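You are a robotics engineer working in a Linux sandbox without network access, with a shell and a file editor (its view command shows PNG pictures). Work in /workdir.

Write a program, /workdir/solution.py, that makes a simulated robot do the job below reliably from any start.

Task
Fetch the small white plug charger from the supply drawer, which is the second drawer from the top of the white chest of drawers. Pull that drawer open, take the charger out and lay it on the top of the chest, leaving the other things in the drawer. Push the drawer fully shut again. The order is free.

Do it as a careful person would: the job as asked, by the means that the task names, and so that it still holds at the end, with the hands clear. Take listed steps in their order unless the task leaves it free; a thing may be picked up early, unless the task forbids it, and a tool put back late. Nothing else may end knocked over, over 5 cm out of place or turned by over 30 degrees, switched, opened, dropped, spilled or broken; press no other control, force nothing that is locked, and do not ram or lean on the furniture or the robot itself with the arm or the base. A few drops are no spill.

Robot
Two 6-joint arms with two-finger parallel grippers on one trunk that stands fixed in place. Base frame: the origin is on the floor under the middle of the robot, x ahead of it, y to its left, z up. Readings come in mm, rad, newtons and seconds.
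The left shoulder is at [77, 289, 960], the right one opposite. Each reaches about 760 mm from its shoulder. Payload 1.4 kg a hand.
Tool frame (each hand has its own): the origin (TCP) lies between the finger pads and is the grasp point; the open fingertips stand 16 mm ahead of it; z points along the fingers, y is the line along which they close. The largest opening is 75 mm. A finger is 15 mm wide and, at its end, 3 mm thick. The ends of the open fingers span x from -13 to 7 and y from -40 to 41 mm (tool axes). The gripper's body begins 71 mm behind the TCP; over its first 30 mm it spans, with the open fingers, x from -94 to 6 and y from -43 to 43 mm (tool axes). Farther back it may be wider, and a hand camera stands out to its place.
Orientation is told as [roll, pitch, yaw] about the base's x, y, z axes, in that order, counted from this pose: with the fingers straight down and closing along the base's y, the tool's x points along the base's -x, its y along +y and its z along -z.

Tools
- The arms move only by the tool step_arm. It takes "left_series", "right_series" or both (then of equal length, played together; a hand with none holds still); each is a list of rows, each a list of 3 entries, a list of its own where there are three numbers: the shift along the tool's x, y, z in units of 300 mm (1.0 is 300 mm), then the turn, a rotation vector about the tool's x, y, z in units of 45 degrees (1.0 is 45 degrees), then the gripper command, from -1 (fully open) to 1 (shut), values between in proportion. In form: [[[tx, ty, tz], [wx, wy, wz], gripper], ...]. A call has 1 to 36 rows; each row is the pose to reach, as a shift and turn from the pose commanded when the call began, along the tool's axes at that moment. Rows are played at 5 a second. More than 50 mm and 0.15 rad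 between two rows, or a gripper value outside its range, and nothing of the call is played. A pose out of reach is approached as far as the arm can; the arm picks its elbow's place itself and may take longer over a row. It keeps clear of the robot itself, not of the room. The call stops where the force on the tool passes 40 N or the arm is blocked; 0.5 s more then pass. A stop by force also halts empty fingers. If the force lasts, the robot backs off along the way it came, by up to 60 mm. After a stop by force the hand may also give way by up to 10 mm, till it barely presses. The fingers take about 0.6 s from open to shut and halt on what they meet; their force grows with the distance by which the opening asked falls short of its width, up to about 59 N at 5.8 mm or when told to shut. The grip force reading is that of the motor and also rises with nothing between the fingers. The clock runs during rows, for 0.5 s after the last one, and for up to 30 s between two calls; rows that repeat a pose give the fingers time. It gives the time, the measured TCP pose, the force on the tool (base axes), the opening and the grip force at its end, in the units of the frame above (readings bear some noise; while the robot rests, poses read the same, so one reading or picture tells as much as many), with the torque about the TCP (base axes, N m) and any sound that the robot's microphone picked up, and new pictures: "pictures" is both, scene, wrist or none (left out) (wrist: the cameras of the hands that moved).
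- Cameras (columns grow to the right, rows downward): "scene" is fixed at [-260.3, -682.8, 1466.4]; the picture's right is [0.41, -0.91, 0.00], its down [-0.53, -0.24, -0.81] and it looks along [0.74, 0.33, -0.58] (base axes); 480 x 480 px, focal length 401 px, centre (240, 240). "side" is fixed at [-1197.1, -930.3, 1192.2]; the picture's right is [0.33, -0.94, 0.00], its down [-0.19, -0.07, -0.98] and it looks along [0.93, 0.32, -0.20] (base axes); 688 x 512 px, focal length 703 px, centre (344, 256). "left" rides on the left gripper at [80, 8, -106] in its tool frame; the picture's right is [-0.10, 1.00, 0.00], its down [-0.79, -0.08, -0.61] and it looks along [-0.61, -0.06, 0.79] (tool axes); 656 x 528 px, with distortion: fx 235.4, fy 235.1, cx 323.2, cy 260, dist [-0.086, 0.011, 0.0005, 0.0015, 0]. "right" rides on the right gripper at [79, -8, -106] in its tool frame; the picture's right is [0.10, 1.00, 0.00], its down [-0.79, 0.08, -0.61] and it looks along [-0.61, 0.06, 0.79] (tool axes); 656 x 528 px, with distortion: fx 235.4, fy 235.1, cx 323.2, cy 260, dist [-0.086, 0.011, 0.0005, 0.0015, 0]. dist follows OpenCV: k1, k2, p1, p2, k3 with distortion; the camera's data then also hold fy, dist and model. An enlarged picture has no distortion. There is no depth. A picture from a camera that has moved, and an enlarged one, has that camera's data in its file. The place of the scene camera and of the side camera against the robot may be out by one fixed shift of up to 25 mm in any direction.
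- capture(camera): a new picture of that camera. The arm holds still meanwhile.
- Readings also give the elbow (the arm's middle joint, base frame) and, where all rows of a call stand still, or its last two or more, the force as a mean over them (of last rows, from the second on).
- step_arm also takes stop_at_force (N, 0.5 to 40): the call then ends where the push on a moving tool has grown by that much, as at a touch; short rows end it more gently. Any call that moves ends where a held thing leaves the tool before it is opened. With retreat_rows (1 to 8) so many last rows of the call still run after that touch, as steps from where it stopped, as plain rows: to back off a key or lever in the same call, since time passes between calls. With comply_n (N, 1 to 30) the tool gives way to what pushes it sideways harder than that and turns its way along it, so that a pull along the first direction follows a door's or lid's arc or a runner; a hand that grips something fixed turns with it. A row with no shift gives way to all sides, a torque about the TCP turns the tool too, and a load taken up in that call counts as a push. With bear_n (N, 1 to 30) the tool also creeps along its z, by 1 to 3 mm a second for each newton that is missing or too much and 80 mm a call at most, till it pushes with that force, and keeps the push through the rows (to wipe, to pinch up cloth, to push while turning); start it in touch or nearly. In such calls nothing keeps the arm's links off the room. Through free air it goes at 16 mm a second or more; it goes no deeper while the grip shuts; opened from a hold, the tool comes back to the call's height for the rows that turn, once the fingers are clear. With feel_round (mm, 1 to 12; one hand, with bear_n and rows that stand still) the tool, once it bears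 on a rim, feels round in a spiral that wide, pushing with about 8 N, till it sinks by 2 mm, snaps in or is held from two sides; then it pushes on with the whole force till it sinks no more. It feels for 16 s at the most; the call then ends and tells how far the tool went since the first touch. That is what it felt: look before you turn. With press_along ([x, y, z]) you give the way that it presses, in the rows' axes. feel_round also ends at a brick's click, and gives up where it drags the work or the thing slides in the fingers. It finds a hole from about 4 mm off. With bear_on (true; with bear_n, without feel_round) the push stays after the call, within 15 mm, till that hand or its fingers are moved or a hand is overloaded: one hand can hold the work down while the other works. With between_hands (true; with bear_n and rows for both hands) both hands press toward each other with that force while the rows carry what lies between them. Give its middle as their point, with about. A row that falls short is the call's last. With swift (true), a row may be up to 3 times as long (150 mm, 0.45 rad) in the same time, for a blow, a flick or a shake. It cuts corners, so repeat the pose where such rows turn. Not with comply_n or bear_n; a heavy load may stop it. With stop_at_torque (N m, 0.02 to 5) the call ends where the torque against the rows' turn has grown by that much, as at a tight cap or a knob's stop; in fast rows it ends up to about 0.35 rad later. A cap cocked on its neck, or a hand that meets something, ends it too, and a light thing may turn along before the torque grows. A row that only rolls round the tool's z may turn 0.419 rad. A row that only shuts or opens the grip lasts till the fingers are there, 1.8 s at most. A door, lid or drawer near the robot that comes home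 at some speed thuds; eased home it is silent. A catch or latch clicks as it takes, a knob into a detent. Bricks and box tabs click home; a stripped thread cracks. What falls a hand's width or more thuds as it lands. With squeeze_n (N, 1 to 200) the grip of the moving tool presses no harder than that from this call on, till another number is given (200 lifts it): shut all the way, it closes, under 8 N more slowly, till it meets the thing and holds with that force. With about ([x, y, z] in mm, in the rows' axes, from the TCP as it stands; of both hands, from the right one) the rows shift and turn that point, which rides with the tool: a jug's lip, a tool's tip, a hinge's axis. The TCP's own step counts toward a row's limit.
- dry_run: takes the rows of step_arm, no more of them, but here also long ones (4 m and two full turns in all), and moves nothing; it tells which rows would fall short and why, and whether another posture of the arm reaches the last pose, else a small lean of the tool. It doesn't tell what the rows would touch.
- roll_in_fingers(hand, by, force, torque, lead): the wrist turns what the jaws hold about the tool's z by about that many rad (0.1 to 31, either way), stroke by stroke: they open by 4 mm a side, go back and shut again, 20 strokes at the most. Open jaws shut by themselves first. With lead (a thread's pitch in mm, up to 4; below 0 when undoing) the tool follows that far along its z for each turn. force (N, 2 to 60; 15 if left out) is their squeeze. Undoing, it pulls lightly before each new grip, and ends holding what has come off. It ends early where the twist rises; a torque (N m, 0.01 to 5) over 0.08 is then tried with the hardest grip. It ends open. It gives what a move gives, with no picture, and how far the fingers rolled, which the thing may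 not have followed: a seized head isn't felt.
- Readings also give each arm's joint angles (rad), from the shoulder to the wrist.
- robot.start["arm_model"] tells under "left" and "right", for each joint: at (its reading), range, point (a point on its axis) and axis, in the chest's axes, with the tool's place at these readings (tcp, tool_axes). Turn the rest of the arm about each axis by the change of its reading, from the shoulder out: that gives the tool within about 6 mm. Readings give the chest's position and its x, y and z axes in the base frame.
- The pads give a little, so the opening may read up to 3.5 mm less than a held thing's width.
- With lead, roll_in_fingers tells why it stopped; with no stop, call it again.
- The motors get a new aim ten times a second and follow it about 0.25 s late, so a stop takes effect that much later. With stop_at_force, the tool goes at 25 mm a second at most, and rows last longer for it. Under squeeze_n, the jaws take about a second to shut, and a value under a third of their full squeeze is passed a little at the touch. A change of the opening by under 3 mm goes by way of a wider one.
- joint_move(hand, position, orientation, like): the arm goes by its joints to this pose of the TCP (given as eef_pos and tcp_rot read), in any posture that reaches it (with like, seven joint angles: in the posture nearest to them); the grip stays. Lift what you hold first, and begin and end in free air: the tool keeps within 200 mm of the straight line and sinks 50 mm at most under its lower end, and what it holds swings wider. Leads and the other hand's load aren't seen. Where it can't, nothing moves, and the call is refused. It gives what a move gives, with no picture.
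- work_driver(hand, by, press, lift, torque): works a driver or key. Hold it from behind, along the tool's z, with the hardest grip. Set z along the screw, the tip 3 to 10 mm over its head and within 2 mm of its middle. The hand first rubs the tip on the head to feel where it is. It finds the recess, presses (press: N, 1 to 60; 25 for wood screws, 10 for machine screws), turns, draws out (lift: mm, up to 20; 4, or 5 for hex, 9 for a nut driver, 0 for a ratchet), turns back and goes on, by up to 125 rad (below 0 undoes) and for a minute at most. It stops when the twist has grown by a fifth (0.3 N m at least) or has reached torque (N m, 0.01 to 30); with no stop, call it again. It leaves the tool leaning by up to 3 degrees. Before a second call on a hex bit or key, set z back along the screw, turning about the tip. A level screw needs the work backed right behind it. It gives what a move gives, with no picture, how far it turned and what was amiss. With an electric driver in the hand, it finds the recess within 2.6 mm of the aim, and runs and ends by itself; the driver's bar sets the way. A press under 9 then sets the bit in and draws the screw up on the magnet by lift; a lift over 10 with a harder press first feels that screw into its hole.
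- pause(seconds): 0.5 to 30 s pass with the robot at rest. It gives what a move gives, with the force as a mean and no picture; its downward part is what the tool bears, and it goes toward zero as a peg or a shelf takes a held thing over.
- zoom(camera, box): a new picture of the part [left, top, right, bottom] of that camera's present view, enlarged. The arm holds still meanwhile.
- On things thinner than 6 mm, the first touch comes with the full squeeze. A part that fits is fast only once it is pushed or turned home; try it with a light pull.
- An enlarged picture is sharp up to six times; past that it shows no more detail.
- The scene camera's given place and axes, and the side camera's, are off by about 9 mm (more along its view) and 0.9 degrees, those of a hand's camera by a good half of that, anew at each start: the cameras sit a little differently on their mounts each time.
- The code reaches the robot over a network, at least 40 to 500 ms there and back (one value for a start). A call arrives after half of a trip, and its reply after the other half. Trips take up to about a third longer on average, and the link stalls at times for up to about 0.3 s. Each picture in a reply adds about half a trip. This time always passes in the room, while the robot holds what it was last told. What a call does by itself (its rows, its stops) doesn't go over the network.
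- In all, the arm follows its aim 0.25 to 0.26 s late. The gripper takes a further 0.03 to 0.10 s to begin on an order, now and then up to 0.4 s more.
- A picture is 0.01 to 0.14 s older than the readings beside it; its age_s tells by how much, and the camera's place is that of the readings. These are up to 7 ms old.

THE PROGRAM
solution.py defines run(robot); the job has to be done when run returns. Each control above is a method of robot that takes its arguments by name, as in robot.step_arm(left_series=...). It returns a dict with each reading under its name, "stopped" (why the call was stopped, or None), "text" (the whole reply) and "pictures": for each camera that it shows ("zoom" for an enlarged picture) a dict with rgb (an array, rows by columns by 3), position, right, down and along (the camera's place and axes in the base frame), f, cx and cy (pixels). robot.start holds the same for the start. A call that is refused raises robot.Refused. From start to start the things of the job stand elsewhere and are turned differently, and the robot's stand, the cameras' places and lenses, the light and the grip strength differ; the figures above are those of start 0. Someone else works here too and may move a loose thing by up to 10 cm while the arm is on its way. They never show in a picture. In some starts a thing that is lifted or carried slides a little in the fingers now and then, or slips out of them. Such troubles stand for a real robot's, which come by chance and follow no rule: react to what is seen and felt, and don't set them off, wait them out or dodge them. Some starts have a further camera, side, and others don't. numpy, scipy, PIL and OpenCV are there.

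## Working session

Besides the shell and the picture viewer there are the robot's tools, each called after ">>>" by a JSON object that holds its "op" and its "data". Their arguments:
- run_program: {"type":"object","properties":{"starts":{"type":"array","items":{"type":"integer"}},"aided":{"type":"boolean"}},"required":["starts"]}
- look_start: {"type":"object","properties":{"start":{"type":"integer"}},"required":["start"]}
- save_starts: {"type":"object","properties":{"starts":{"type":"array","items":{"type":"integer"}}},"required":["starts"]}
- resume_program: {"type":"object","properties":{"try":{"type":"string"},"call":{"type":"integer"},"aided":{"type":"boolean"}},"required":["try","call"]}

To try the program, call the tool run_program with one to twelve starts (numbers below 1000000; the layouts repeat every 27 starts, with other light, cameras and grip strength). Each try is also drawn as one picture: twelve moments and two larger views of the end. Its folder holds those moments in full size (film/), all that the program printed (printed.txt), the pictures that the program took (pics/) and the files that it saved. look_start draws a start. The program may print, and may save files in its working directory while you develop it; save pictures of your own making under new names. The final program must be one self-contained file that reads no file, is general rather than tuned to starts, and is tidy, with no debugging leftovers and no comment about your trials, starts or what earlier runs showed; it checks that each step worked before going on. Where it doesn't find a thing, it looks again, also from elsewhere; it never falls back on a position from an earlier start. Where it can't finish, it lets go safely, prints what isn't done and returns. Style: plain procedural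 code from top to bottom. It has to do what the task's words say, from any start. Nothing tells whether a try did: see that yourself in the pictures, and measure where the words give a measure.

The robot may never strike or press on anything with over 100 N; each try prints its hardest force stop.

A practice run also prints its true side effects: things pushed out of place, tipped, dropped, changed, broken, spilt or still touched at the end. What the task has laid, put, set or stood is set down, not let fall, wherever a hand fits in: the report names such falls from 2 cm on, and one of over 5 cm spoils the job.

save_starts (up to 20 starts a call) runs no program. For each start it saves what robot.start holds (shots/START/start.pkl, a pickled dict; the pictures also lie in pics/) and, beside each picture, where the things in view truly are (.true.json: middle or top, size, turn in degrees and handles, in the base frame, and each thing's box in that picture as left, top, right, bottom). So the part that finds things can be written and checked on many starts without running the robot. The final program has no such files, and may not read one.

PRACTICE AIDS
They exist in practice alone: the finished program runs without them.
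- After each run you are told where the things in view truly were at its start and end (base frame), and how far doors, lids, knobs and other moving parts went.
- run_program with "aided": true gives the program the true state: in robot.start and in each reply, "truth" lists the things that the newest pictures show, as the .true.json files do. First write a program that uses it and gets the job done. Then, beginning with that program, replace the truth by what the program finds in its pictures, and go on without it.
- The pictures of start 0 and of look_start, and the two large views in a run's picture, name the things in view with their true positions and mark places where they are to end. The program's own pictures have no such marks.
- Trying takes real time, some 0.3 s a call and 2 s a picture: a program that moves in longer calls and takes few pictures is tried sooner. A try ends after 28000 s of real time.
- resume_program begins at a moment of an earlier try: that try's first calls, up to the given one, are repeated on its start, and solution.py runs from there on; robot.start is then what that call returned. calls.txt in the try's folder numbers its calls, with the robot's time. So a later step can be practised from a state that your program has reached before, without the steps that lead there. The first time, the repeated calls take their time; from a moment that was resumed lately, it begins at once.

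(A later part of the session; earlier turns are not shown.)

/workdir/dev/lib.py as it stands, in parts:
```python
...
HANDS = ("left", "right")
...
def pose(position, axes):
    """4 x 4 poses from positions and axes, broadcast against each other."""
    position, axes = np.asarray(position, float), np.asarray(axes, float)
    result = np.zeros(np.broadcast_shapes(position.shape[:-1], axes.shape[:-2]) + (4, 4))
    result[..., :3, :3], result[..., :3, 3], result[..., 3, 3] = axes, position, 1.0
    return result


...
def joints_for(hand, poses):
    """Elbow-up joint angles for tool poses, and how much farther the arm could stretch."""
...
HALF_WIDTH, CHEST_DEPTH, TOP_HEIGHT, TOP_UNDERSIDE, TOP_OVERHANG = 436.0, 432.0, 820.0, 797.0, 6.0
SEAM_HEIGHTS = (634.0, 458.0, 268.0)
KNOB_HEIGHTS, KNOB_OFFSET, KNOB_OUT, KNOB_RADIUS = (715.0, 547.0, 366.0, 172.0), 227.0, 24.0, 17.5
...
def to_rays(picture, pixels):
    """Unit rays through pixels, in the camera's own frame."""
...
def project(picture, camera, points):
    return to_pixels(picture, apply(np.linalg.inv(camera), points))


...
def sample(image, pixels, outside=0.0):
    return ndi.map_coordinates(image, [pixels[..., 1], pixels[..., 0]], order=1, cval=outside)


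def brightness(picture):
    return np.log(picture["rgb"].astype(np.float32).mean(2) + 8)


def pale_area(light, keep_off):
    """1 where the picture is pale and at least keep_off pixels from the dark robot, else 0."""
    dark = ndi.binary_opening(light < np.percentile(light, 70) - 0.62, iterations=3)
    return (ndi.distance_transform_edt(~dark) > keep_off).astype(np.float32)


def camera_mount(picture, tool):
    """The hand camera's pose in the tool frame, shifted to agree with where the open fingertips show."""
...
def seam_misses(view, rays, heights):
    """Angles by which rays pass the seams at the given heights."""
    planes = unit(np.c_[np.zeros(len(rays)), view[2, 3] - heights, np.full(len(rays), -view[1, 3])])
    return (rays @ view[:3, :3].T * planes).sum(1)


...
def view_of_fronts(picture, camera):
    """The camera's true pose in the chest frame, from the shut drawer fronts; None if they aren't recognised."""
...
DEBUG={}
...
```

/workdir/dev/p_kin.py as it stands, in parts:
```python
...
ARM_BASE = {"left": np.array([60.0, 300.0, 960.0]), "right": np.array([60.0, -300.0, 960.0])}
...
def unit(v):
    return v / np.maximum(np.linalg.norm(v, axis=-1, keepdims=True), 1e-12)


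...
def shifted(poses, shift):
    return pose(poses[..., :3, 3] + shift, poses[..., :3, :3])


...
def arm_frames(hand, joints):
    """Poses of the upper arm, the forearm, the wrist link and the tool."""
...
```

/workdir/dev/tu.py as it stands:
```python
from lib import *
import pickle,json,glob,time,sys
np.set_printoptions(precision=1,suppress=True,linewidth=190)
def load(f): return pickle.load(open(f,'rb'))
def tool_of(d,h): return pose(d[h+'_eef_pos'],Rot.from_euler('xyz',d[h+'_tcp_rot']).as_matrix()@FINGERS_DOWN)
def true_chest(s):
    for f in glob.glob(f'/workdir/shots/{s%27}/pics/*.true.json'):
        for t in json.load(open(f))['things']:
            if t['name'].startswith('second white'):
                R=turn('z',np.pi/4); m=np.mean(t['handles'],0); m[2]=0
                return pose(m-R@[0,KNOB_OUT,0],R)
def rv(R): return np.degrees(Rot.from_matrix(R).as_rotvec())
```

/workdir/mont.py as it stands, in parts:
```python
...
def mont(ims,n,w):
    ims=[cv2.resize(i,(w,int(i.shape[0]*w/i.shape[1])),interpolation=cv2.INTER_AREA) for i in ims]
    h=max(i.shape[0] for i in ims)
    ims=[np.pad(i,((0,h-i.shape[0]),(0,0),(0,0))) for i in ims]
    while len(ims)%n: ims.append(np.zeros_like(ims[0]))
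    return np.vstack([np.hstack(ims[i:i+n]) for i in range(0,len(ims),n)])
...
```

>>> {"op": "run_program", "data": {"starts": [0,12,15,16], "aided": true}}

```text
start 0: the program ran to its end; ended at 114 s after 50 calls; force stops 0; side effects: none; picture: runs/007_start0/film.png
truly, at the start (base frame, mm): second white chest drawer middle [526.0, -314.0, 527.0], slid to 0.0 (shut 0.0, open 343.0); white chest top top [573.0, -361.0, 820.0], turned -135.0 degrees; measuring jug middle [551.0, -325.0, 892.0], turned -115.0 degrees; tea towel middle [327.0, -467.0, 823.0], its own corners [[465.0, -437.0, 821.0], [461.0, -431.0, 823.0], [456.0, -438.0, 824.0], [457.0, -442.0, 825.0]], 27% lying open; top white chest drawer middle [527.0, -315.0, 696.0], slid to 0.0 (shut 0.0, open 343.0)
truly, at the end (base frame, mm): second white chest drawer middle [526.0, -314.0, 527.0], slid to 0.0 (shut 0.0, open 343.0); white chest top top [573.0, -361.0, 820.0], turned -135.0 degrees
truly, parts that move: second white chest drawer slides from 0 (shut) to 343 (open) mm: 0 at the start, 0 to 0 on the way, 0 at the end; top white chest drawer slides from 0 (shut) to 343 (open) mm: 0 at the start, 0 to 0 on the way, 0 at the end; third white chest drawer slides from 0 (shut) to 343 (open) mm: 0 at the start, 0 to 0 on the way, 0 at the end; bottom white chest drawer slides from 0 (shut) to 343 (open) mm: 0 at the start, 0 to 0 on the way, 0 at the end
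  r t2.4 n8 [ 246.5 -327.8 1026.7] err [0.8 0.3 1.3] 0.5 F [3.6, 0.5, 3.8] gap 75.1  
park True
  l t8.3 n23 [276.6   2.4 535.5] err [ 2.7 -2.4  1.8] 0.3 F [0.2, -0.4, 2.6] gap 75.3  
  l t14.3 n25 [425.2 -22.5 754.7] err [-1.8  2.8  0.5] 0.8 F [-0.1, 2.3, 0.0] gap 75.3  
  l t19.9 n23 [431.7 169.7 754.2] err [-3.4 -1.4 -7.1] 0.9 F [8.0, -2.4, -3.5] gap 75.3  
  l t25.6 n24 [384.5 168.  670.5] err [ 4.2 -1.2  6.9] 0.6 F [1.9, -0.9, 2.9] gap 75.3  
  l t30.6 n20 [275.7  71.2 794.8] err [ 1.   0.6 -4.4] 1.1 F [1.8, -1.7, -1.0] gap 75.3  
  l t34.6 n14 [553.4  48.8 568.3] err [ 0.1 -8.8  8.5] 1.4 F [-6.7, 3.6, 4.6] gap 75.3  
  l t38.3 n14 [383.1 174.  725.5] err [-4.4  2.2 -8.1] 2.1 F [2.7, -1.0, -3.5] gap 75.3  
  l t41.1 n9 [392.  114.6 793.7] err [1.1 1.2 0.7] 0.8 F [3.1, 0.1, -4.1] gap 75.3  
  l t44.4 n12 [505.9  87.5 507.5] err [ 0.8 -1.4  7.2] 0.8 F [-7.3, 0.6, 7.5] gap 75.3  
  l t49.5 n21 [320.7  92.5 765.7] err [ 2.8  3.  -4.7] 0.6 F [5.3, -3.4, -2.5] gap 75.3  
  l t54.2 n18 [ 265.2 -107.5  766.8] err [ 0.8 -0.9  6.8] 0.8 F [-5.0, 11.8, 1.3] gap 75.3  
  l t58.2 n15 [430.1 195.9 529.8] err [ 8.8 -1.8  4.1] 1.1 F [-0.2, -0.7, 3.8] gap 75.3  
  l t63.7 n23 [ 215.7  404.9 1020.1] err [ 0.7 -1.1 -5.3] 1.6 F [0.1, -0.5, -3.2] gap 75.3  
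park True
  r t70.1 n25 [ 281.9 -172.4  490.5] err [5.8 1.  3. ] 1.1 F [0.5, 0.5, 0.7] gap 75.1  
  r t74.0 n15 [324.8  98.1 777.7] err [  4.4 -10.2 -13.1] 1.6 F [0.5, -0.1, -2.3] gap 75.1  
  r t77.3 n11 [ 287.8 -198.4  802. ] err [-2.2  5.9  3.3] 0.8 F [2.8, 1.5, -1.4] gap 75.1  
  r t83.0 n17 [ 316.3 -161.4  490.5] err [4.2 5.2 3.8] 0.9 F [-0.6, -1.4, 4.9] gap 75.1  
  r t87.5 n18 [381.7 -39.8 599.2] err [-10.3  -4.7 -10.2] 1.6 F [-0.3, 0.4, -2.9] gap 75.1  
  r t91.7 n16 [ 341.6 -179.4  719.8] err [ 4.8 -0.5  0.3] 1.0 F [1.7, 0.3, -3.7] gap 75.1  
  r t95.2 n13 [397.4 164.  596.7] err [ 8.6  1.3 13.2] 1.5 F [1.0, 2.2, -1.6] gap 75.1  
  r t98.7 n13 [252.2  15.8 610.4] err [ -4.   -3.8 -11. ] 1.3 F [-1.0, 0.3, 0.2] gap 75.1  
  r t101.9 n11 [347.9 -54.  786.7] err [-2.6 -4.5 -3.1] 1.3 F [0.2, -3.3, -1.2] gap 75.1  
  r t104.8 n10 [378.9 -75.1 778.4] err [2.8 4.7 4.5] 0.9 F [2.4, 2.1, -1.7] gap 75.1  
  r t109.7 n18 [ 259.7 -124.5  716.5] err [3.8 0.6 3.7] 1.6 F [-2.7, 1.0, 3.7] gap 75.1  
  r t113.8 n16 [377.8 123.2 692.8] err [ 2.9 -1.6  0.7] 1.8 F [0.0, -2.2, 2.4] gap 75.1

start 12: the program ran to its end; ended at 124 s after 50 calls; force stops 0; side effects: none; picture: runs/007_start12/film.png
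truly, at the start (base frame, mm): second white chest drawer middle [526.0, -314.0, 527.0], slid to 0.0 (shut 0.0, open 343.0); white chest top top [573.0, -361.0, 820.0], turned -135.0 degrees; measuring jug middle [551.0, -325.0, 892.0], turned -115.0 degrees; tea towel middle [327.0, -467.0, 823.0], its own corners [[465.0, -437.0, 821.0], [461.0, -431.0, 823.0], [456.0, -438.0, 824.0], [457.0, -442.0, 825.0]], 27% lying open; top white chest drawer middle [527.0, -315.0, 696.0], slid to 0.0 (shut 0.0, open 343.0)
truly, at the end (base frame, mm): second white chest drawer middle [526.0, -314.0, 527.0], slid to 0.0 (shut 0.0, open 343.0); white chest top top [573.0, -361.0, 820.0], turned -135.0 degrees
truly, parts that move: second white chest drawer slides from 0 (shut) to 343 (open) mm: 0 at the start, 0 to 0 on the way, 0 at the end; top white chest drawer slides from 0 (shut) to 343 (open) mm: 0 at the start, 0 to 0 on the way, 0 at the end; third white chest drawer slides from 0 (shut) to 343 (open) mm: 0 at the start, 0 to 0 on the way, 0 at the end; bottom white chest drawer slides from 0 (shut) to 343 (open) mm: 0 at the start, 0 to 0 on the way, 0 at the end
  r t2.3 n7 [ 246.8 -328.2 1027.8] err [ 1.1 -0.1  2.4] 0.3 F [3.9, 1.5, 4.1] gap 75.0  
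park True
  l t8.3 n22 [275.2   2.9 536.5] err [ 1.3 -1.9  2.8] 0.1 F [0.6, -1.3, 4.8] gap 75.0  
  l t14.7 n25 [426.5 -23.3 754.2] err [-0.5  2.  -0. ] 0.5 F [0.1, 0.4, 1.1] gap 75.0  
  l t20.6 n23 [431.9 170.7 754.5] err [-3.2 -0.4 -6.8] 1.0 F [5.7, -1.9, -2.5] gap 75.0  
  l t27.0 n25 [384.2 167.3 670.4] err [ 3.9 -1.9  6.8] 0.8 F [1.7, -0.1, 3.0] gap 75.0  
  l t32.3 n20 [274.2  71.4 795.3] err [-0.5  0.8 -3.9] 1.1 F [4.7, -4.3, -3.3] gap 75.0  
  l t36.7 n14 [553.2  51.1 566.2] err [-0.1 -6.5  6.4] 1.3 F [-5.9, 2.8, 2.4] gap 75.0  
  l t40.9 n14 [384.2 171.1 725.5] err [-3.3 -0.7 -8.1] 1.7 F [1.7, -1.8, -5.0] gap 75.0  
  l t44.1 n9 [391.2 116.8 793.5] err [0.3 3.4 0.5] 0.5 F [2.5, 0.6, -2.2] gap 75.0  
  l t47.9 n12 [512.7  85.4 511.2] err [ 7.6 -3.5 10.9] 1.5 F [-7.3, -0.3, 5.3] gap 75.0  
  l t53.5 n21 [319.6  92.8 764.2] err [ 1.7  3.3 -6.2] 0.8 F [5.4, -1.7, -3.9] gap 75.0  
  l t58.4 n18 [ 264.1 -106.5  766.8] err [-0.3  0.1  6.8] 1.0 F [-4.3, 9.8, 1.4] gap 75.0  
  l t62.8 n15 [426.1 195.  530.2] err [ 4.8 -2.7  4.5] 1.0 F [1.1, -1.5, 1.4] gap 75.0  
  l t68.7 n23 [ 218.3  408.6 1019.6] err [ 3.3  2.6 -5.8] 1.2 F [0.0, -1.2, -1.9] gap 75.0  
park True
  r t75.2 n25 [ 281.5 -169.8  490.1] err [5.4 3.6 2.6] 1.0 F [0.3, 1.8, 4.1] gap 75.0  
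  r t79.8 n15 [321.  100.6 777.5] err [  0.6  -7.7 -13.3] 1.6 F [-0.9, -0.7, -2.5] gap 75.0  
  r t83.4 n11 [ 288.9 -198.3  801. ] err [-1.1  6.   2.3] 0.7 F [5.1, 3.5, -2.2] gap 75.0  
  r t89.5 n17 [ 315.7 -164.7  489.8] err [3.6 1.9 3.1] 1.6 F [-0.2, -0.6, 2.0] gap 75.0  
  r t94.3 n17 [385.2 -33.8 602.3] err [-6.8  1.3 -7.1] 1.2 F [2.2, 1.8, -3.1] gap 75.0  
  r t98.8 n16 [ 339.4 -180.3  718.5] err [ 2.6 -1.4 -1. ] 0.8 F [0.8, 1.2, -2.4] gap 75.0  
  r t102.8 n13 [395.6 165.7 597.5] err [ 6.8  3.  14. ] 1.9 F [-3.2, -5.8, 4.5] gap 75.0  
  r t106.7 n13 [253.9  14.2 612.7] err [-2.3 -5.4 -8.7] 1.4 F [0.9, 3.0, -5.3] gap 75.0  
  r t110.2 n11 [349.5 -50.9 789.4] err [-1.  -1.4 -0.4] 0.8 F [1.0, 3.7, -3.7] gap 75.0  
  r t113.7 n10 [377.  -76.2 776.8] err [0.9 3.6 2.9] 0.6 F [0.3, -0.3, -4.3] gap 75.0  
  r t118.9 n18 [ 257.9 -124.5  715.1] err [2.  0.6 2.3] 0.9 F [0.6, 1.3, 1.7] gap 75.0  
  r t123.4 n16 [379.1 124.1 693.9] err [ 4.2 -0.7  1.8] 1.7 F [-3.9, -11.6, 5.0] gap 75.0

start 15: the program ran to its end; ended at 130 s after 51 calls; force stops 0; side effects: none; picture: runs/007_start15/film.png
truly, at the start (base frame, mm): second white chest drawer middle [526.0, -385.0, 527.0], slid to 0.0 (shut 0.0, open 343.0); white chest top top [573.0, -432.0, 820.0], turned -135.0 degrees; measuring jug middle [551.0, -396.0, 892.0], turned -115.0 degrees; tea towel middle [327.0, -538.0, 823.0], its own corners [[465.0, -508.0, 821.0], [461.0, -502.0, 823.0], [456.0, -509.0, 824.0], [457.0, -513.0, 825.0]], 27% lying open; top white chest drawer middle [527.0, -385.0, 696.0], slid to 0.0 (shut 0.0, open 343.0)
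truly, at the end (base frame, mm): second white chest drawer middle [526.0, -385.0, 527.0], slid to 0.0 (shut 0.0, open 343.0); white chest top top [573.0, -432.0, 820.0], turned -135.0 degrees; top white chest drawer middle [527.0, -385.0, 696.0], slid to 0.0 (shut 0.0, open 343.0)
truly, parts that move: second white chest drawer slides from 0 (shut) to 343 (open) mm: 0 at the start, 0 to 0 on the way, 0 at the end; top white chest drawer slides from 0 (shut) to 343 (open) mm: 0 at the start, 0 to 0 on the way, 0 at the end; third white chest drawer slides from 0 (shut) to 343 (open) mm: 0 at the start, 0 to 0 on the way, 0 at the end
  r t2.8 n9 [ 215.5 -405.3 1025.7] err [0.5 0.7 0.3] 0.3 F [4.2, 0.2, 2.8] gap 75.2  
park True
  l t8.7 n22 [278.5 -67.9 536.9] err [ 4.6 -1.7  3.2] 0.8 F [0.1, -0.1, 2.6] gap 74.8  
  l t15.0 n23 [340.7 -98.6 703.9] err [-3.9  1.3  0.3] 1.1 F [-0.3, 5.7, 2.7] gap 74.8  
  l t21.5 n24 [390.1  12.1 709.2] err [-2.5 -0.5 -1.6] 0.8 F [-6.1, 4.4, 1.5] gap 74.8  
  l t27.6 n22 [398.  155.8 738.2] err [-0.7  0.5 -5.1] 1.2 F [0.2, -1.6, -0.2] gap 74.8  
  l t33.7 n22 [402.8 118.4 725.6] err [3.3 0.7 5.1] 1.4 F [-1.8, -1.3, 1.3] gap 74.8  
  l t39.4 n20 [507.1  51.7 497.5] err [ 0.9 -2.   2.5] 1.1 F [-2.5, 1.4, 3.7] gap 74.8  
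  l t44.5 n17 [274.6  -5.4 793.4] err [-0.1 -5.  -5.8] 0.8 F [1.4, -2.5, -2.8] gap 74.8  
  l t49.5 n17 [403.9 117.8 803.5] err [-1.9 -1.7  5.2] 1.1 F [-6.2, 2.6, 0.1] gap 74.8  
  l t54.0 n14 [383.2  72.4 498.9] err [2.4 3.7 0.3] 1.2 F [0.3, -1.1, 2.9] gap 74.8  
  l t58.0 n12 [437.3 115.8 779.6] err [-2.  -0.9 -7.6] 0.5 F [2.3, -1.7, -2.6] gap 74.8  
  l t62.4 n13 [425.1 124.1 533. ] err [ 3.8 -2.6  7.3] 1.1 F [-2.8, 1.8, 4.9] gap 74.8  
  l t66.7 n13 [ 359.8 -162.5  586.7] err [ 2.3  1.1 -0.6] 1.0 F [-6.2, 6.1, 6.8] gap 74.8  
  l t71.6 n16 [335.7 207.  871.9] err [ 1.6 -2.  -8.4] 1.5 F [5.8, -3.6, 0.7] gap 74.8  
  l t75.5 n15 [ 211.6  407.1 1030.1] err [-3.4  1.1  4.7] 0.6 F [-1.2, -1.9, -2.5] gap 74.8  
park True
  r t81.2 n20 [493.  -23.1 751.7] err [ 0.8 -3.   7.1] 0.8 F [-10.8, -7.1, 1.6] gap 75.2  
  r t85.1 n11 [ 374.2 -146.9  767.3] err [-1.9  3.9 -6.6] 0.8 F [1.9, 1.0, -0.4] gap 75.2  
  r t90.3 n15 [ 290.1 -185.5  537.3] err [4.9 1.4 3.8] 0.8 F [-0.4, 0.0, 4.7] gap 75.2  
  r t94.4 n12 [ 290.6 -209.6  780.4] err [-1.1  3.2 -3.4] 1.2 F [5.1, 3.8, -2.7] gap 75.2  
  r t99.1 n15 [474.7  -9.9 522.2] err [-0.5  3.1  6.5] 0.9 F [-2.3, -2.4, 5.3] gap 75.2  
  r t103.4 n13 [382.7 -30.2 748.5] err [ -7.5  -5.6 -12.9] 1.3 F [-0.2, -1.3, -2.1] gap 75.2  
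  r t108.1 n15 [ 322.4 -192.5  583.9] err [11.2  7.2  7.3] 1.8 F [1.5, 2.3, 2.0] gap 75.2  
  r t111.9 n11 [431.2  73.9 522.9] err [1.9 0.7 2.4] 0.6 F [-4.6, -4.7, 4.4] gap 75.2  
  r t116.7 n15 [ 272.2 -204.7  622.3] err [-7.4 -3.3 -5.8] 1.8 F [0.2, 0.7, -2.3] gap 75.2  
  r t120.9 n13 [465.2 -79.7 795.5] err [-0.8 -0.8 -0.5] 0.8 F [0.0, -1.5, -1.8] gap 75.2  
  r t124.8 n11 [430.5  28.1 534.7] err [11.9  5.  15. ] 1.8 F [-2.4, -4.2, 6.3] gap 75.2  
  r t128.9 n12 [298.4 -20.4 677. ] err [ -3.5  -1.8 -10.5] 1.2 F [3.5, 4.2, -5.4] gap 75.2

start 16: the program ran to its end; ended at 124 s after 52 calls; force stops 0; side effects: none; picture: runs/007_start16/film.png
truly, at the start (base frame, mm): second white chest drawer middle [561.0, -349.0, 527.0], slid to 0.0 (shut 0.0, open 343.0); white chest top top [609.0, -397.0, 820.0], turned -135.0 degrees; tea towel middle [362.0, -503.0, 823.0], its own corners [[501.0, -472.0, 821.0], [497.0, -467.0, 823.0], [491.0, -474.0, 824.0], [492.0, -477.0, 825.0]], 27% lying open; measuring jug middle [587.0, -361.0, 892.0], turned -115.0 degrees; top white chest drawer middle [562.0, -350.0, 696.0], slid to 0.0 (shut 0.0, open 343.0); mug middle [445.0, -700.0, 867.0], turned 175.0 degrees
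truly, at the end (base frame, mm): second white chest drawer middle [561.0, -349.0, 527.0], slid to 0.0 (shut 0.0, open 343.0); white chest top top [609.0, -397.0, 820.0], turned -135.0 degrees; top white chest drawer middle [562.0, -350.0, 696.0], slid to 0.0 (shut 0.0, open 343.0); third white chest drawer middle [561.0, -349.0, 345.0], slid to 0.0 (shut 0.0, open 343.0); tea towel middle [362.0, -503.0, 823.0], its own corners [[501.0, -472.0, 821.0], [497.0, -467.0, 823.0], [491.0, -474.0, 824.0], [492.0, -477.0, 825.0]], 27% lying open
truly, parts that move: second white chest drawer slides from 0 (shut) to 343 (open) mm: 0 at the start, 0 to 0 on the way, 0 at the end; top white chest drawer slides from 0 (shut) to 343 (open) mm: 0 at the start, 0 to 0 on the way, 0 at the end; third white chest drawer slides from 0 (shut) to 343 (open) mm: 0 at the start, 0 to 0 on the way, 0 at the end; bottom white chest drawer slides from 0 (shut) to 343 (open) mm: 0 at the start, 0 to 0 on the way, 0 at the end
 0.8] 0.4 F [2.1, -0.2, 2.5] gap 75.1  
park True
  l t8.8 n24 [312.9 -33.9 536.6] err [ 3.  -2.7  2.9] 0.3 F [-1.1, -0.7, 1.1] gap 74.8  
  l t14.5 n23 [379.7 -62.8 703.3] err [-0.9  2.1 -0.3] 1.1 F [-1.5, 8.6, 2.4] gap 74.8  
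  l t18.6 n15 [386.8  35.9 633.6] err [-1.  -1.7  3. ] 1.3 F [-1.7, 1.8, 1.6] gap 74.8  
  l t22.0 n14 [414.6 160.1 558.6] err [ 2.2  1.2 -1.3] 1.0 F [-6.1, -0.1, 5.2] gap 74.8  
  l t28.2 n25 [431.5 194.6 734.5] err [-3.2  4.3 -8.8] 1.5 F [1.7, -1.0, -0.1] gap 74.8  
  l t33.2 n20 [271.8 -44.1 786.2] err [ 5.  -1.   6.6] 1.5 F [-1.9, 5.6, 0.5] gap 74.8  
  l t38.0 n18 [539.7  84.8 495.4] err [-2.5 -3.9  0.4] 1.1 F [-6.5, 2.3, 5.9] gap 74.8  
  l t42.5 n17 [349.9 111.6 779. ] err [-0.7  4.1 -9.4] 0.7 F [3.4, -1.1, -2.7] gap 74.8  
  l t47.5 n20 [372.4  37.4 517.6] err [ 4.6 -3.8  8.3] 0.7 F [0.1, 2.2, 3.9] gap 74.8  
  l t52.6 n19 [590.2  36.8 780.6] err [ -8.2   1.8 -14.7] 1.2 F [-8.0, -0.2, -1.2] gap 74.8  
  l t57.2 n18 [387.5  -7.6 735. ] err [ 6.9  1.3 10.2] 1.9 F [4.8, -5.2, -1.0] gap 74.8  
  l t61.5 n16 [459.4 158.9 530. ] err [ 2.1 -2.8  4.3] 0.9 F [1.1, -2.1, 1.9] gap 74.8  
  l t66.2 n18 [327.4  67.9 709.2] err [-3.9  6.9 -8.8] 1.0 F [3.1, -1.2, -2.3] gap 74.8  
  l t70.7 n17 [ 214.5  404.2 1026.2] err [-0.5 -1.8  0.8] 0.9 F [0.5, -1.5, -2.8] gap 74.8  
park True
  r t76.1 n19 [347.6  62.4 990.2] err [-4.4  1.2 -0.2] 1.0 F [3.2, 2.5, 2.7] gap 75.1  
  r t80.5 n19 [ 311.  -206.8  487.1] err [-1.1  2.6 -0.4] 0.5 F [0.3, 0.9, 2.8] gap 75.1  
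  r t84.4 n14 [429.2   6.7 759.6] err [ 3.  -3.7 -1.8] 1.1 F [-4.6, -11.1, 3.6] gap 75.1  
  r t88.1 n13 [ 271.7 -161.   765.9] err [-0.  -0.2 -3.2] 1.1 F [1.1, 1.5, -1.9] gap 75.1  
  r t92.4 n16 [416.  -54.2 712.4] err [ 3.1 -1.9  6.8] 1.5 F [-7.0, -4.4, 2.4] gap 75.1  
  r t96.8 n16 [ 321.3 -148.5  532.7] err [ 0.1  3.4 -0.8] 1.4 F [0.2, -0.7, 1.7] gap 75.1  
  r t100.9 n14 [ 352.8 -174.5  787. ] err [-2.3  0.7 -3.2] 0.9 F [1.9, 1.7, -2.2] gap 75.1  
  r t105.3 n17 [396.4  -3.2 561.6] err [1.9 0.6 5.8] 0.8 F [-0.5, -0.7, 1.7] gap 75.1  
  r t109.4 n15 [ 357.5 -226.7  700.1] err [-4.8  0.4 -6.5] 1.3 F [0.5, 0.9, -3.7] gap 75.1  
  r t112.9 n12 [521.   52.5 662.2] err [ 7.4 -3.7 10.4] 1.3 F [-5.8, -8.5, 5.4] gap 75.1  
  r t116.0 n10 [ 434.  -149.1  792.1] err [-0.7  5.6 -5.4] 1.2 F [2.3, 2.7, -1.5] gap 75.1  
  r t119.3 n11 [373.  -87.5 509. ] err [1.3 2.  5.9] 1.4 F [0.3, 0.1, 2.7] gap 75.1  
  r t123.8 n16 [ 280.9 -206.8  541.9] err [-4.1 -2.3 -4. ] 1.2 F [1.3, 1.6, -0.7] gap 75.1
```

```bash
cd /workdir/dev; cat > t_cal.py <<'E'
from tu import *
import lib
obs=[]
for s in (0,12,15,16):
    D=load(f'../runs/007_start{s}/data.pkl'); C=D['C']
    ms={h:[] for h in HANDS}
    for r in D['data']:
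        h=r['hand'];m=camera_mount(r['pictures'][h],tool_of(r,h))
        if m is not None: ms[h].append(m)
    for h in HANDS: print(s,h,len(ms[h]),np.std([m[:3,3] for m in ms[h]],0))
    for r in D['data']:
        h=r['hand'];pic=r['pictures'][h];T=tool_of(r,h)
        m=pose(np.median([m[:3,3] for m in ms[h]],0),ms[h][0][:3,:3])
        v=view_of_fronts(pic,T@m)
        if v is None: print(s,h,None); continue
        Tt=C@v@np.linalg.inv(m); rims=[k for k in DEBUG['rims'] if k[1] is not None]
        o=dict(s=s,h=h,T=T,m=m,v=v,C=C,pic={k:x for k,x in pic.items() if k!='rgb'},rays=DEBUG['rays'],heights=DEBUG['heights'],rims=rims,score=DEBUG['score'],q=joints_for(h,T)[0])
        obs.append(o)
        if s in (0,16): print(s,h[0],round(DEBUG['score']),len(set(DEBUG['heights'])),len(rims),np.degrees(o['q']).round(),Tt[:3,3]-T[:3,3],rv(Tt[:3,:3]@T[:3,:3].T),rv(T[:3,:3].T@Tt[:3,:3]))
pickle.dump(obs,open('obs.pkl','wb'))
E
time python3 t_cal.py
```

```text
0 left 11 [0.1 0.1 0.2]
0 right 11 [0.1 0.1 0.2]
0 l 41 4 0 [-36.  91. 112. -65.  51.  38.] [  2.   11.5 -12.3] [ 3.1  4.4 -0.3] [ 2.3  2.6 -4.1]
0 l 37 4 0 [-51.  63.  63.  50. -41. -60.] [ 5.5 22.5 -4.4] [ 5.   2.7 -0.2] [-4.   1.1  3.9]
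0 l 59 4 0 [-20.  62.  66.  71.  14.  77.] [ 4.5 19.7  4.9] [ 0.7  5.  -0.1] [ 5.   0.2 -0.7]
0 l 19 4 2 [-40.  58. 140. -58. -47. -36.] [  8.   18.3 -11.8] [ 4.3  3.7 -0.5] [-2.1  2.2  4.8]
0 l 88 4 1 [-52.  15. 135.   9.  -1.  37.] [ 3.5 32.  -7.8] [ 4.   2.9 -0.2] [2.9 4.1 0.3]
0 l 24 3 0 [-29.  87.  64.  -4.  -4.   8.] [ -0.6  15.1 -12.8] [ 2.9  4.6 -0.7] [0.9 5.3 1.2]
0 l 59 4 2 [  0.  45. 125.   2.  62.  77.] [ 1.9  4.7 -3.8] [-0.5  5.1 -0.3] [ 2.7  0.1 -4.4]
0 l 41 3 2 [-21.  28. 153. -60.  22.  10.] [  1.7  14.6 -20.1] [ 1.7  4.4 -0.3] [ 0.9  4.3 -1.6]
0 l 26 4 0 [-14.  99.  59.   3.  49.  72.] [-1.7  7.6 -6.5] [ 1.1  5.3 -0.3] [ 3.6  0.9 -3.9]
0 l 48 4 0 [-33.  32. 116.  26.   2. -42.] [-7.6 17.4 -0.8] [ 2.9  3.7 -0.2] [-3.4  3.2  0.1]
0 l 78 4 0 [-67.  63.  58.  58.  -4.  20.] [11.2 29.9 -0.2] [ 4.6  1.5 -0.2] [1.2 4.7 0.6]
0 l 19 3 0 [-24.  80. 105. -23.  -4.  71.] [-6.8  8.6 -7.6] [ 1.6  4.9 -0.6] [5.  1.  0.8]
0 r 28 3 0 [ 32.  85. 119. -37.  13.  41.] [-2.7  1.7  3.4] [ 0.3 -3.4  0.7] [-1.1 -3.3 -0.3]
0 r 70 4 0 [ 52.  61.  58.  68.   2. 103.] [-7.  16.9 -1.6] [-0.  -3.3  0.6] [-2.6 -2.1 -0.3]
0 r 58 4 0 [ 15.  16. 131.  36.   0.  66.] [-15.6   7.3  13.4] [-1.4 -3.9  0.9] [-2.2 -3.6 -0.8]
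0 r 48 4 0 [ 53.  96.  94.   5.  60. 106.] [ 1.   9.5 -0.5] [ 1.  -2.5  0.3] [-1.4 -1.   2. ]
0 r 16 3 0 [ 32.  77.  75.  27. -11.  22.] [-7.  -2.9 -2. ] [ 0.7 -3.5  1. ] [-0.  -3.3 -1.7]
0 r 27 3 0 [ 47.  41. 138.  -9.  59.  77.] [-6.2 14.   4.6] [-0.2 -3.   0.2] [-0.9 -2.5  1.4]
0 r 11 4 1 [ 64.  89.  63. -13.  47.  43.] [-8.5  0.6  2.5] [ 0.9 -2.2  0.1] [-0.5 -2.3  0.5]
0 r 51 3 0 [ 53.  64. 102.  14.   1.  80.] [-2.5  7.7 -0.4] [ 0.5 -2.8  0.8] [-1.8 -2.3 -0.8]
0 r 39 3 1 [ 55.  41. 101.  48.  49. 107.] [-2.9 18.5  0.8] [ 0.5 -2.7  0.3] [-1.8 -1.5  1.5]
0 r 15 3 0 [ 51.  34. 142. -46.  46.  29.] [10.3 14.2  9.1] [ 1.2 -1.5 -0.5] [-0.1 -1.4  1.4]
0 r 64 4 0 [ 31.  28. 150.  -7.  -2. 105.] [-0.7  7.3  4.7] [-0.1 -3.   0.8] [-2.8 -0.8 -1.1]
0 right None
12 left 11 [2.9 2.3 4.7]
12 right 12 [0.1 0.2 0.1]
12 right None
15 left 12 [0.2 0.1 0.1]
15 right 12 [0.1 0.1 0.1]
15 right None
15 right None
16 left 11 [0.1 0.1 0.2]
16 right 12 [0.1 0.1 0.2]
16 l 42 4 0 [-37.  90. 102. -55.  50.  37.] [  0.1   0.5 -11. ] [ 3.4 -0.8  1.3] [-1.5  3.4 -0.3]
16 l 30 4 0 [-62.  64.  81.  24. -54. -71.] [ 6.  13.3  1.6] [ 3.9 -2.3 -0.3] [-1.8 -3.4  2.5]
16 l 60 4 2 [ -8.  95.  53.  59.  44. 105.] [-0.9 -0.4 -1.5] [ 2.9  0.3 -2.4] [2.  3.2 0. ]
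16 l 24 4 2 [-23.  37. 141. -43. -22. -23.] [-3.2  7.2 -1.7] [3.4 0.5 1. ] [-3.  -0.1  2. ]
16 l 88 4 0 [-62.  45.  86.  45.  -3.  26.] [ 2.7 10.7  1.4] [ 3.1 -3.2 -0.9] [-3.2  2.9  1.2]
16 l 24 3 1 [-21.  99.  56.  -5.   2. -25.] [-0.4  3.5 -4.6] [4.2 0.6 0.2] [-3.9  0.5  1.6]
16 l 79 4 2 [-16.  27. 134.  -2.  50.  57.] [-0.8  5.8 -7. ] [ 3.4 -0.1  0.2] [-0.6  3.3 -0. ]
16 l 22 4 1 [-56.  92.  98. -46. -50. -41.] [ 4.6 12.  -1.8] [ 4.1 -1.6  1. ] [-3.  -1.9  2.7]
16 l 35 4 1 [-15.  68.  58.  19.  54.  39.] [-1.   4.8 -9.8] [2.5 0.  0.7] [-1.2  2.3 -0.1]
16 l 64 4 0 [-42.  68.  55.  61.  -5. -36.] [-2.   7.1 -0.3] [ 3.9 -1.5 -1.4] [-4.1 -1.2  1.2]
16 l 11 3 0 [-27.  82.  92. -12.  -5.  66.] [-2.2  3.7  0.1] [ 3.3 -0.6 -0.5] [-0.4  3.   1.6]
16 l 50 4 0 [-33.  46. 110.  19.   8. -35.] [ 3.4 11.4 -2.8] [ 4.3 -0.9 -1. ] [-4.3 -0.8  1.1]
16 r 30 3 0 [ 21.  86. 116. -36.   9.  32.] [-2.3 -1.6  5.4] [ 1.8 -2.1  2.5] [-2.8 -1.7 -1.8]
16 r 38 3 2 [ 55.  72.  54.  70.  61. 104.] [-14.3   7.4  -6.1] [ 0.3 -0.4  0.4] [-0.6 -0.2  0.3]
16 r 83 4 0 [ 30.  17. 139.  26.   9. 107.] [-10.1   8.5   5.1] [ 1.5 -2.3  2.2] [-2.9  1.  -1.8]
16 r 48 4 0 [32. 66. 66. 51. -1. 26.] [-11.1  -6.4   1.3] [ 2.4 -2.2  2. ] [-2.  -2.5 -2.1]
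16 r 90 4 1 [ 49.  81. 109.  -5.  50. 101.] [-5.7  0.4  0.4] [1.4 0.1 1.2] [-1.4  1.2 -0.1]
16 r 40 4 0 [ 25.  15. 139.  -0.   8.  13.] [-11.    5.3  10. ] [ 0.7 -2.8  2.8] [-1.4 -3.  -2.4]
16 r 16 3 0 [ 34.  85.  66.  33.  -6. 102.] [1.  0.7 0.9] [ 2.2 -2.   1.6] [-2.6  1.1 -2. ]
16 r 26 3 0 [ 36.  47. 147. -40.  57.  64.] [-4.4  9.   5.1] [ 0.4 -0.6  1.9] [-2.  -0.1 -0.3]
16 right None
16 r 39 4 0 [ 34.  35. 108.  24.  41.  59.] [-13.3   8.1   5.4] [ 0.6 -1.2  2.3] [-2.3 -1.  -0.8]
16 r 21 4 0 [ 52.  95. 102. -49.  56.  58.] [10.3 14.9  1.7] [-0.  -0.8  1.7] [-1.6 -0.6 -0.6]
16 r 48 3 0 [ 14.  74. 127. -18.   2.  97.] [3.9 5.6 4. ] [ 1.7 -3.3  2.1] [-3.6  1.2 -2. ]
real	0m21.092s
user	0m20.040s
sys	0m0.268s
```

```bash
cd /workdir/dev; cat > t_cal2.py <<'E'
from tu import *
obs=[o for o in load('obs.pkl') if o['score']>14]
keys=sorted({(o['s'],o['h']) for o in obs})
NP=6+3+3
def model(o,x,g):
    T=arm_frames(o['h'],o['q']+x[:6]/100)[3]
    m=shifted(o['m'],x[9:12])@pose([0,0,0],Rot.from_rotvec(x[6:9]/100).as_matrix())
    return np.linalg.inv(o['C']@pose([0,g[3],0],np.eye(3)))@T@m
def res(X,show=False):
    g=X[:8]; out=[]
    for o in obs:
        x=X[8+NP*keys.index((o['s'],o['h'])):][:NP]
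        v=model(o,x,g); h=o['heights']; k=h!=TOP_UNDERSIDE
        hh=h+sum((h==z)*g[i] for i,z in enumerate(SEAM_HEIGHTS))
        r=seam_misses(v,o['rays'][k][::4],hh[k][::4])*235
        rr=[project(o['pic'],v,c+[0,g[4],g[5]*(c[2]<200)])-p for c,p in o['rims']]
        out+=[r*0.5]+rr
        if show and o['s']==0: print(o['s'],o['h'],np.sqrt((r**2).mean()).round(1),*rr, (seam_misses(v,o['rays'][~k],h[~k])*235).mean().round(1) if (~k).any() else '')
    for i in range(len(keys)):
        x=X[8+NP*i:][:NP]; out+=[x[:6]/5,x[6:9]/0.6,x[9:]/1.0]
    return np.concatenate(out)
f=least_squares(res,np.zeros(8+NP*len(keys)),loss='soft_l1',max_nfev=25)
print(f.x[:8],f.cost,len(f.fun))
for i,k in enumerate(keys): x=f.x[8+NP*i:][:NP]; print(k,np.degrees(x[:9]/100),x[9:])
res(f.x,True)
E
time python3 t_cal2.py
```

```text
[  3.5   5.1   6.4   3.7  -4.2 -10.3 -16.7 -62. ] 940.5264035462236 7036
(0, 'left') [ 0.3 -0.4 -0.6  5.8  0.1  0.5 -0.4  0.2  0. ] [5.  0.5 4.6]
(0, 'right') [ 0.9 -0.9  1.8 -3.3  0.5  0.3 -0.8 -0.1 -0.4] [ 1.1  0.9 -1.5]
(12, 'left') [-0.6 -0.1  0.6 -1.1 -0.9  5.1  0.5  0.1  0. ] [-0.2  0.3 -4.1]
(12, 'right') [-0.1 -0.2  1.4 -0.2  1.5 -0.8 -0.3 -0.  -0.2] [ 0.7  0.7 -2.1]
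(15, 'left') [ 1.   0.8 -1.   3.7  0.4 -1.9 -0.  -0.3 -0.3] [ 1.7  0.2 -2. ]
(15, 'right') [ 0.6 -0.9  0.9 -2.1  0.3  1.9 -0.5  0.   0.3] [ 3.3 -0.7 -0.7]
(16, 'left') [-0.7  0.3 -0.5  1.9 -3.1  0.1 -0.1  0.1  0.8] [ 0.7 -1.  -1.8]
(16, 'right') [-0.2 -1.1  2.4 -3.6 -1.3 -2.4 -0.2  0.3  0.4] [-0.7 -0.3 -3. ]
0 left 0.8 -2.3
0 left 1.0 -7.3
0 left 1.6 -2.3
0 left 1.0 [10.  -3.4] [13.8  1.5] -2.5
0 left 2.1 [11.5 -7.6] -2.6
0 left 1.3 
0 left 0.9 [ 9.2 -1.6] [ 8.  -0.4] 0.9
0 left 0.6 [ 7.9 -2.1] [ 7.4 -0.7] -0.4
0 left 1.2 -3.5
0 left 0.5 -0.4
0 left 1.0 -3.7
0 left 0.7 
0 right 0.9 
0 right 0.8 1.7
0 right 0.6 5.0
0 right 0.7 0.1
0 right 0.7 
0 right 1.0 5.6
0 right 0.7 
0 right 0.5 [6.  6.7] 1.2
0 right 1.5 -0.7
0 right 0.4 1.1
real	0m28.098s
user	0m30.051s
sys	0m0.148s
```

```bash
cd /workdir/dev; cat > t_rim.py <<'E'
from tu import *
obs=load('obs.pkl'); ims=[]
for s in (0,12,15,16):
    D=load(f'../runs/007_start{s}/data.pkl')
    for r in D['data']:
        h=r['hand'];pic=r['pictures'][h];T=tool_of(r,h)
        o=[o for o in obs if np.allclose(o['T'],T)]
        if not o: continue
        v=o[0]['v']
        for c in [np.array([x, KNOB_OUT, z]) for x in (-KNOB_OFFSET, KNOB_OFFSET) for z in KNOB_HEIGHTS]:
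            d=c-v[:3,3]; p=project(pic,v,c)
            if np.linalg.norm(d)>420 or unit(d)[1]>-0.5 or not(30<p[0]<620 and 30<p[1]<500) or (d@v[:3,2])<0: continue
            if sample(pale_area(brightness(pic),8),p[None])[0]<1: continue
            z=unit(d); x=unit(np.cross(z,[0,0,1])); y=np.cross(z,x)
            g=np.linspace(-40,40,120); P=c+g[None,:,None]*x+g[:,None,None]*y
            px=project(pic,v,P).astype(np.float32)
            im=cv2.remap(pic['rgb'][:,:,::-1].copy(),px[...,0],px[...,1],cv2.INTER_CUBIC)
            a=np.linspace(0,6.28,12); ring=KNOB_RADIUS*np.c_[np.cos(a),0*a,np.sin(a)]
            for q in ring: im[int(60+q@y*1.5),int(60+q@x*1.5)]=(0,0,255)
            cv2.putText(im,f'{s}{h[0]} {np.linalg.norm(d):.0f}',(2,12),0,.4,(255,0,0),1)
            ims.append(im)
print(len(ims))
ims=ims[::max(1,len(ims)//48)][:48]
sys.path.insert(0,'..'); from mont import mont
cv2.imwrite('m.png',mont(ims,12,130))
E
time python3 t_rim.py
```

```text
103
real	0m3.810s
user	0m3.643s
sys	0m0.289s
```

View /workdir/dev/m.png

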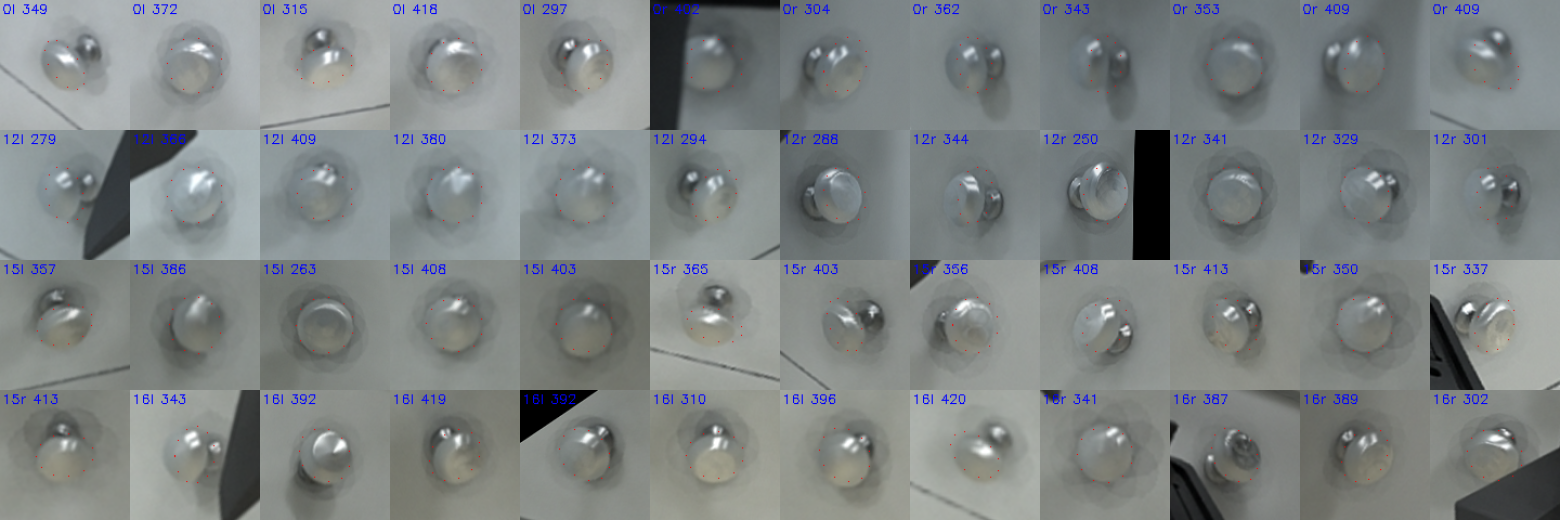

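```bash
cd /workdir/dev; cat > t_cal2.py <<'E'
from tu import *
obs=[o for o in load('obs.pkl') if o['score']>14]
keys=sorted({(o['s'],o['h']) for o in obs})
NP=6+3+3; NG=10
for o in obs:
    K=np.array([[x, KNOB_OUT, z] for x in (-KNOB_OFFSET, KNOB_OFFSET) for z in KNOB_HEIGHTS]); p=project(o['pic'],o['v'],K)
    ok=(p[:,0]>10)&(p[:,0]<646)&(p[:,1]>10)&(p[:,1]<330)
    o['K']=K[ok]; o['kr']=to_rays(o['pic'],p[ok]) if ok.any() else np.zeros((0,3))
    fr=arm_frames(o['h'],o['q']); r=lambda P:np.hypot(*(P[:2]-ARM_BASE[o['h']][:2]))
    W=r(fr[3][:3,3]-fr[3][:3,:3]@[44,0,130]); o['tq']=np.array([0,W-20,W-r(fr[1][:3,3]),W-r(fr[2][:3,3]),0,0])/500
def model(o,x,g):
    T=arm_frames(o['h'],o['q']+x[:6]/100+o['tq']*np.r_[0,g[6:9],0,0]/100)[3]
    m=shifted(o['m'],x[9:12])@pose([0,0,0],Rot.from_rotvec(x[6:9]/100).as_matrix())
    return np.linalg.inv(o['C']@pose([0,g[3],0],np.eye(3)))@T@m
def res(X,show=False):
    g=X[:NG]; out=[g[:3]/SIG]
    for o in obs:
        x=X[NG+NP*keys.index((o['s'],o['h'])):][:NP]
        v=model(o,x,g); h=o['heights']; k=h!=TOP_UNDERSIDE
        hh=h+sum((h==z)*g[i] for i,z in enumerate(SEAM_HEIGHTS))
        r=seam_misses(v,o['rays'][k][::4],hh[k][::4])*235
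        d=o['kr']@v[:3,:3].T; du=v[0,3]+d[:,0]*(KNOB_OUT-v[1,3])/d[:,1]-o['K'][:,0]
        out+=[r*0.5,du/4]
        rt=seam_misses(shifted(v,[0,-g[4],0]),o['rays'][~k][::4],h[~k][::4]+g[5])*235
        if v[2,3]>800: out.append(rt*0.2)
        if show and o['s']==0: print(o['s'],o['h'],np.sqrt((r**2).mean()).round(1),du.mean().round(1),v[:3,3],rt.mean().round(1) if (~k).any() else '')
    for i in range(len(keys)):
        x=X[NG+NP*i:][:NP]; out+=[x[:6]/5,x[6:9]/0.6,x[9:]/15.0]
    return np.concatenate(out)
SIG=1.
f=least_squares(res,np.zeros(NG+NP*len(keys)),loss='soft_l1',max_nfev=25)
print(f.x[:NG],f.cost,len(f.fun))
for i,k in enumerate(keys): 
    x=f.x[NG+NP*i:][:NP]; 
    E=[]
    for o in obs:
        if (o['s'],o['h'])==k:
            Tt=o['C']@pose([0,f.x[3],0],np.eye(3))@model(o,x,f.x)@np.linalg.inv(o['m']); E.append(Tt[:3,3]-o['T'][:3,3])
    print(k,np.degrees(x[:9]/100),x[9:],'tcp err',np.mean(E,0),np.std(E,0))
res(f.x,True)
E
time python3 t_cal2.py
```

```text
Traceback (most recent call last):
  File "/workdir/dev/t_cal2.py", line 31, in <module>
    f=least_squares(res,np.zeros(NG+NP*len(keys)),loss='soft_l1',max_nfev=25)
ValueError: could not broadcast input array from shape (7939,) into shape (7899,)

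real	0m5.861s
user	0m6.544s
sys	0m0.088s
```

```bash
cd /workdir/dev; sed -i "s/if v\[2,3\]>800: out/if o['v'][2,3]>800: out/" t_cal2.py; time python3 t_cal2.py 2>&1 | tail -40
```

```text
[-0.8 -0.5 -0.6  0.9  8.7 -2.9 -0.6  1.8  5.1 -4.1] 1248.3409411426908 7899
(0, 'left') [ 0.4  0.5 -1.6  5.8 -0.2  0.3 -0.5  0.1  0.1] [4.3 1.6 7.3] tcp err [-8.4 11.  -8.3] [4.2 7.1 7.6]
(0, 'right') [ 0.6  0.2  0.7 -3.2  0.5 -0.1 -0.8 -0.2 -0.2] [ 2.4  0.3 -1.3] tcp err [1.2 6.2 0.4] [2.3 2.2 2.3]
(12, 'left') [-0.8  0.7 -0.5 -0.9 -1.2  4.9  0.4 -0.   0. ] [-0.6  1.  -1.9] tcp err [ 2.9 -0.6 -1.1] [3.1 2.2 2.1]
(12, 'right') [-0.2  0.5  0.1  0.1  1.4 -1.4 -0.4 -0.3 -0.2] [2.5 3.  0. ] tcp err [-0.5 -4.7 -2.3] [2.  1.3 1.4]
(15, 'left') [ 0.5  1.5 -1.8  3.4  0.5 -2.1  0.1 -0.3 -0.3] [3.9 1.1 0.2] tcp err [-7.6  8.  -9.9] [3.  3.6 5.8]
(15, 'right') [ 0.3 -0.1  0.1 -2.1  0.1  1.8 -0.6  0.2  0.2] [ 3.7 -2.4  0. ] tcp err [3.3 7.1 1.5] [2.  2.6 2.2]
(16, 'left') [-0.8  1.2 -1.7  2.  -3.1  0.6  0.1  0.5  0.3] [ 0.1 -2.   0.2] tcp err [-1.9  2.9 -4.7] [2.2 1.7 4.3]
(16, 'right') [-0.2  0.2  0.8 -3.2 -1.4 -2.  -0.3  0.3  0.1] [-1.2 -1.5 -3.6] tcp err [1.1 3.4 1.9] [2.9 0.9 2.9]
0 left 1.2 0.8 [150.4 332.7 503.8] 1.9
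0 left 0.7 -8.2 [ 33.8 206.6 791.7] -7.5
0 left 1.7 -16.3 [371.6 298.8 838.2] -1.7
0 left 0.4 -9.1 [138.  374.5 650.9] -0.6
0 left 1.9 -13.8 [163.4 393.4 873.2] -2.7
0 left 1.2 -7.1 [256.5 222.  612.6] 
0 left 0.6 -1.8 [321.7 399.  701.6] 2.5
0 left 0.6 -1.3 [214.5 385.  764.2] 1.1
0 left 1.2 -1.3 [365.  241.4 506.2] 1.0
0 left 0.6 -6.2 [ 85.6 358.7 867.5] -0.3
0 left 1.0 -16.9 [ 22.1 247.  879.6] -5.0
0 left 0.5 5.8 [341.3 358.8 621.4] 
0 right 0.8 5.0 [-133.2  208.8  563.2] 
0 right 0.8 1.1 [162.4 374.1 872.4] 1.1
0 right 0.5 3.5 [-80.6 179.8 900.3] 0.8
0 right 0.5 1.4 [-43.1 239.8 472.4] 3.3
0 right 0.8 8.8 [ 18.9 169.1 696.1] 
0 right 0.9 -4.6 [-58.4 205.7 704.3] 8.4
0 right 0.5 1.5 [  7.6 356.1 708.5] 
0 right 0.6 -2.1 [ 54.3 295.4 791.5] 1.6
0 right 1.8 -14.3 [-27.9 214.2 756.3] 1.9
0 right 0.4 -5.4 [-40.2 249.9 822.5] 0.2
real	0m28.260s
user	0m31.466s
sys	0m0.101s
```

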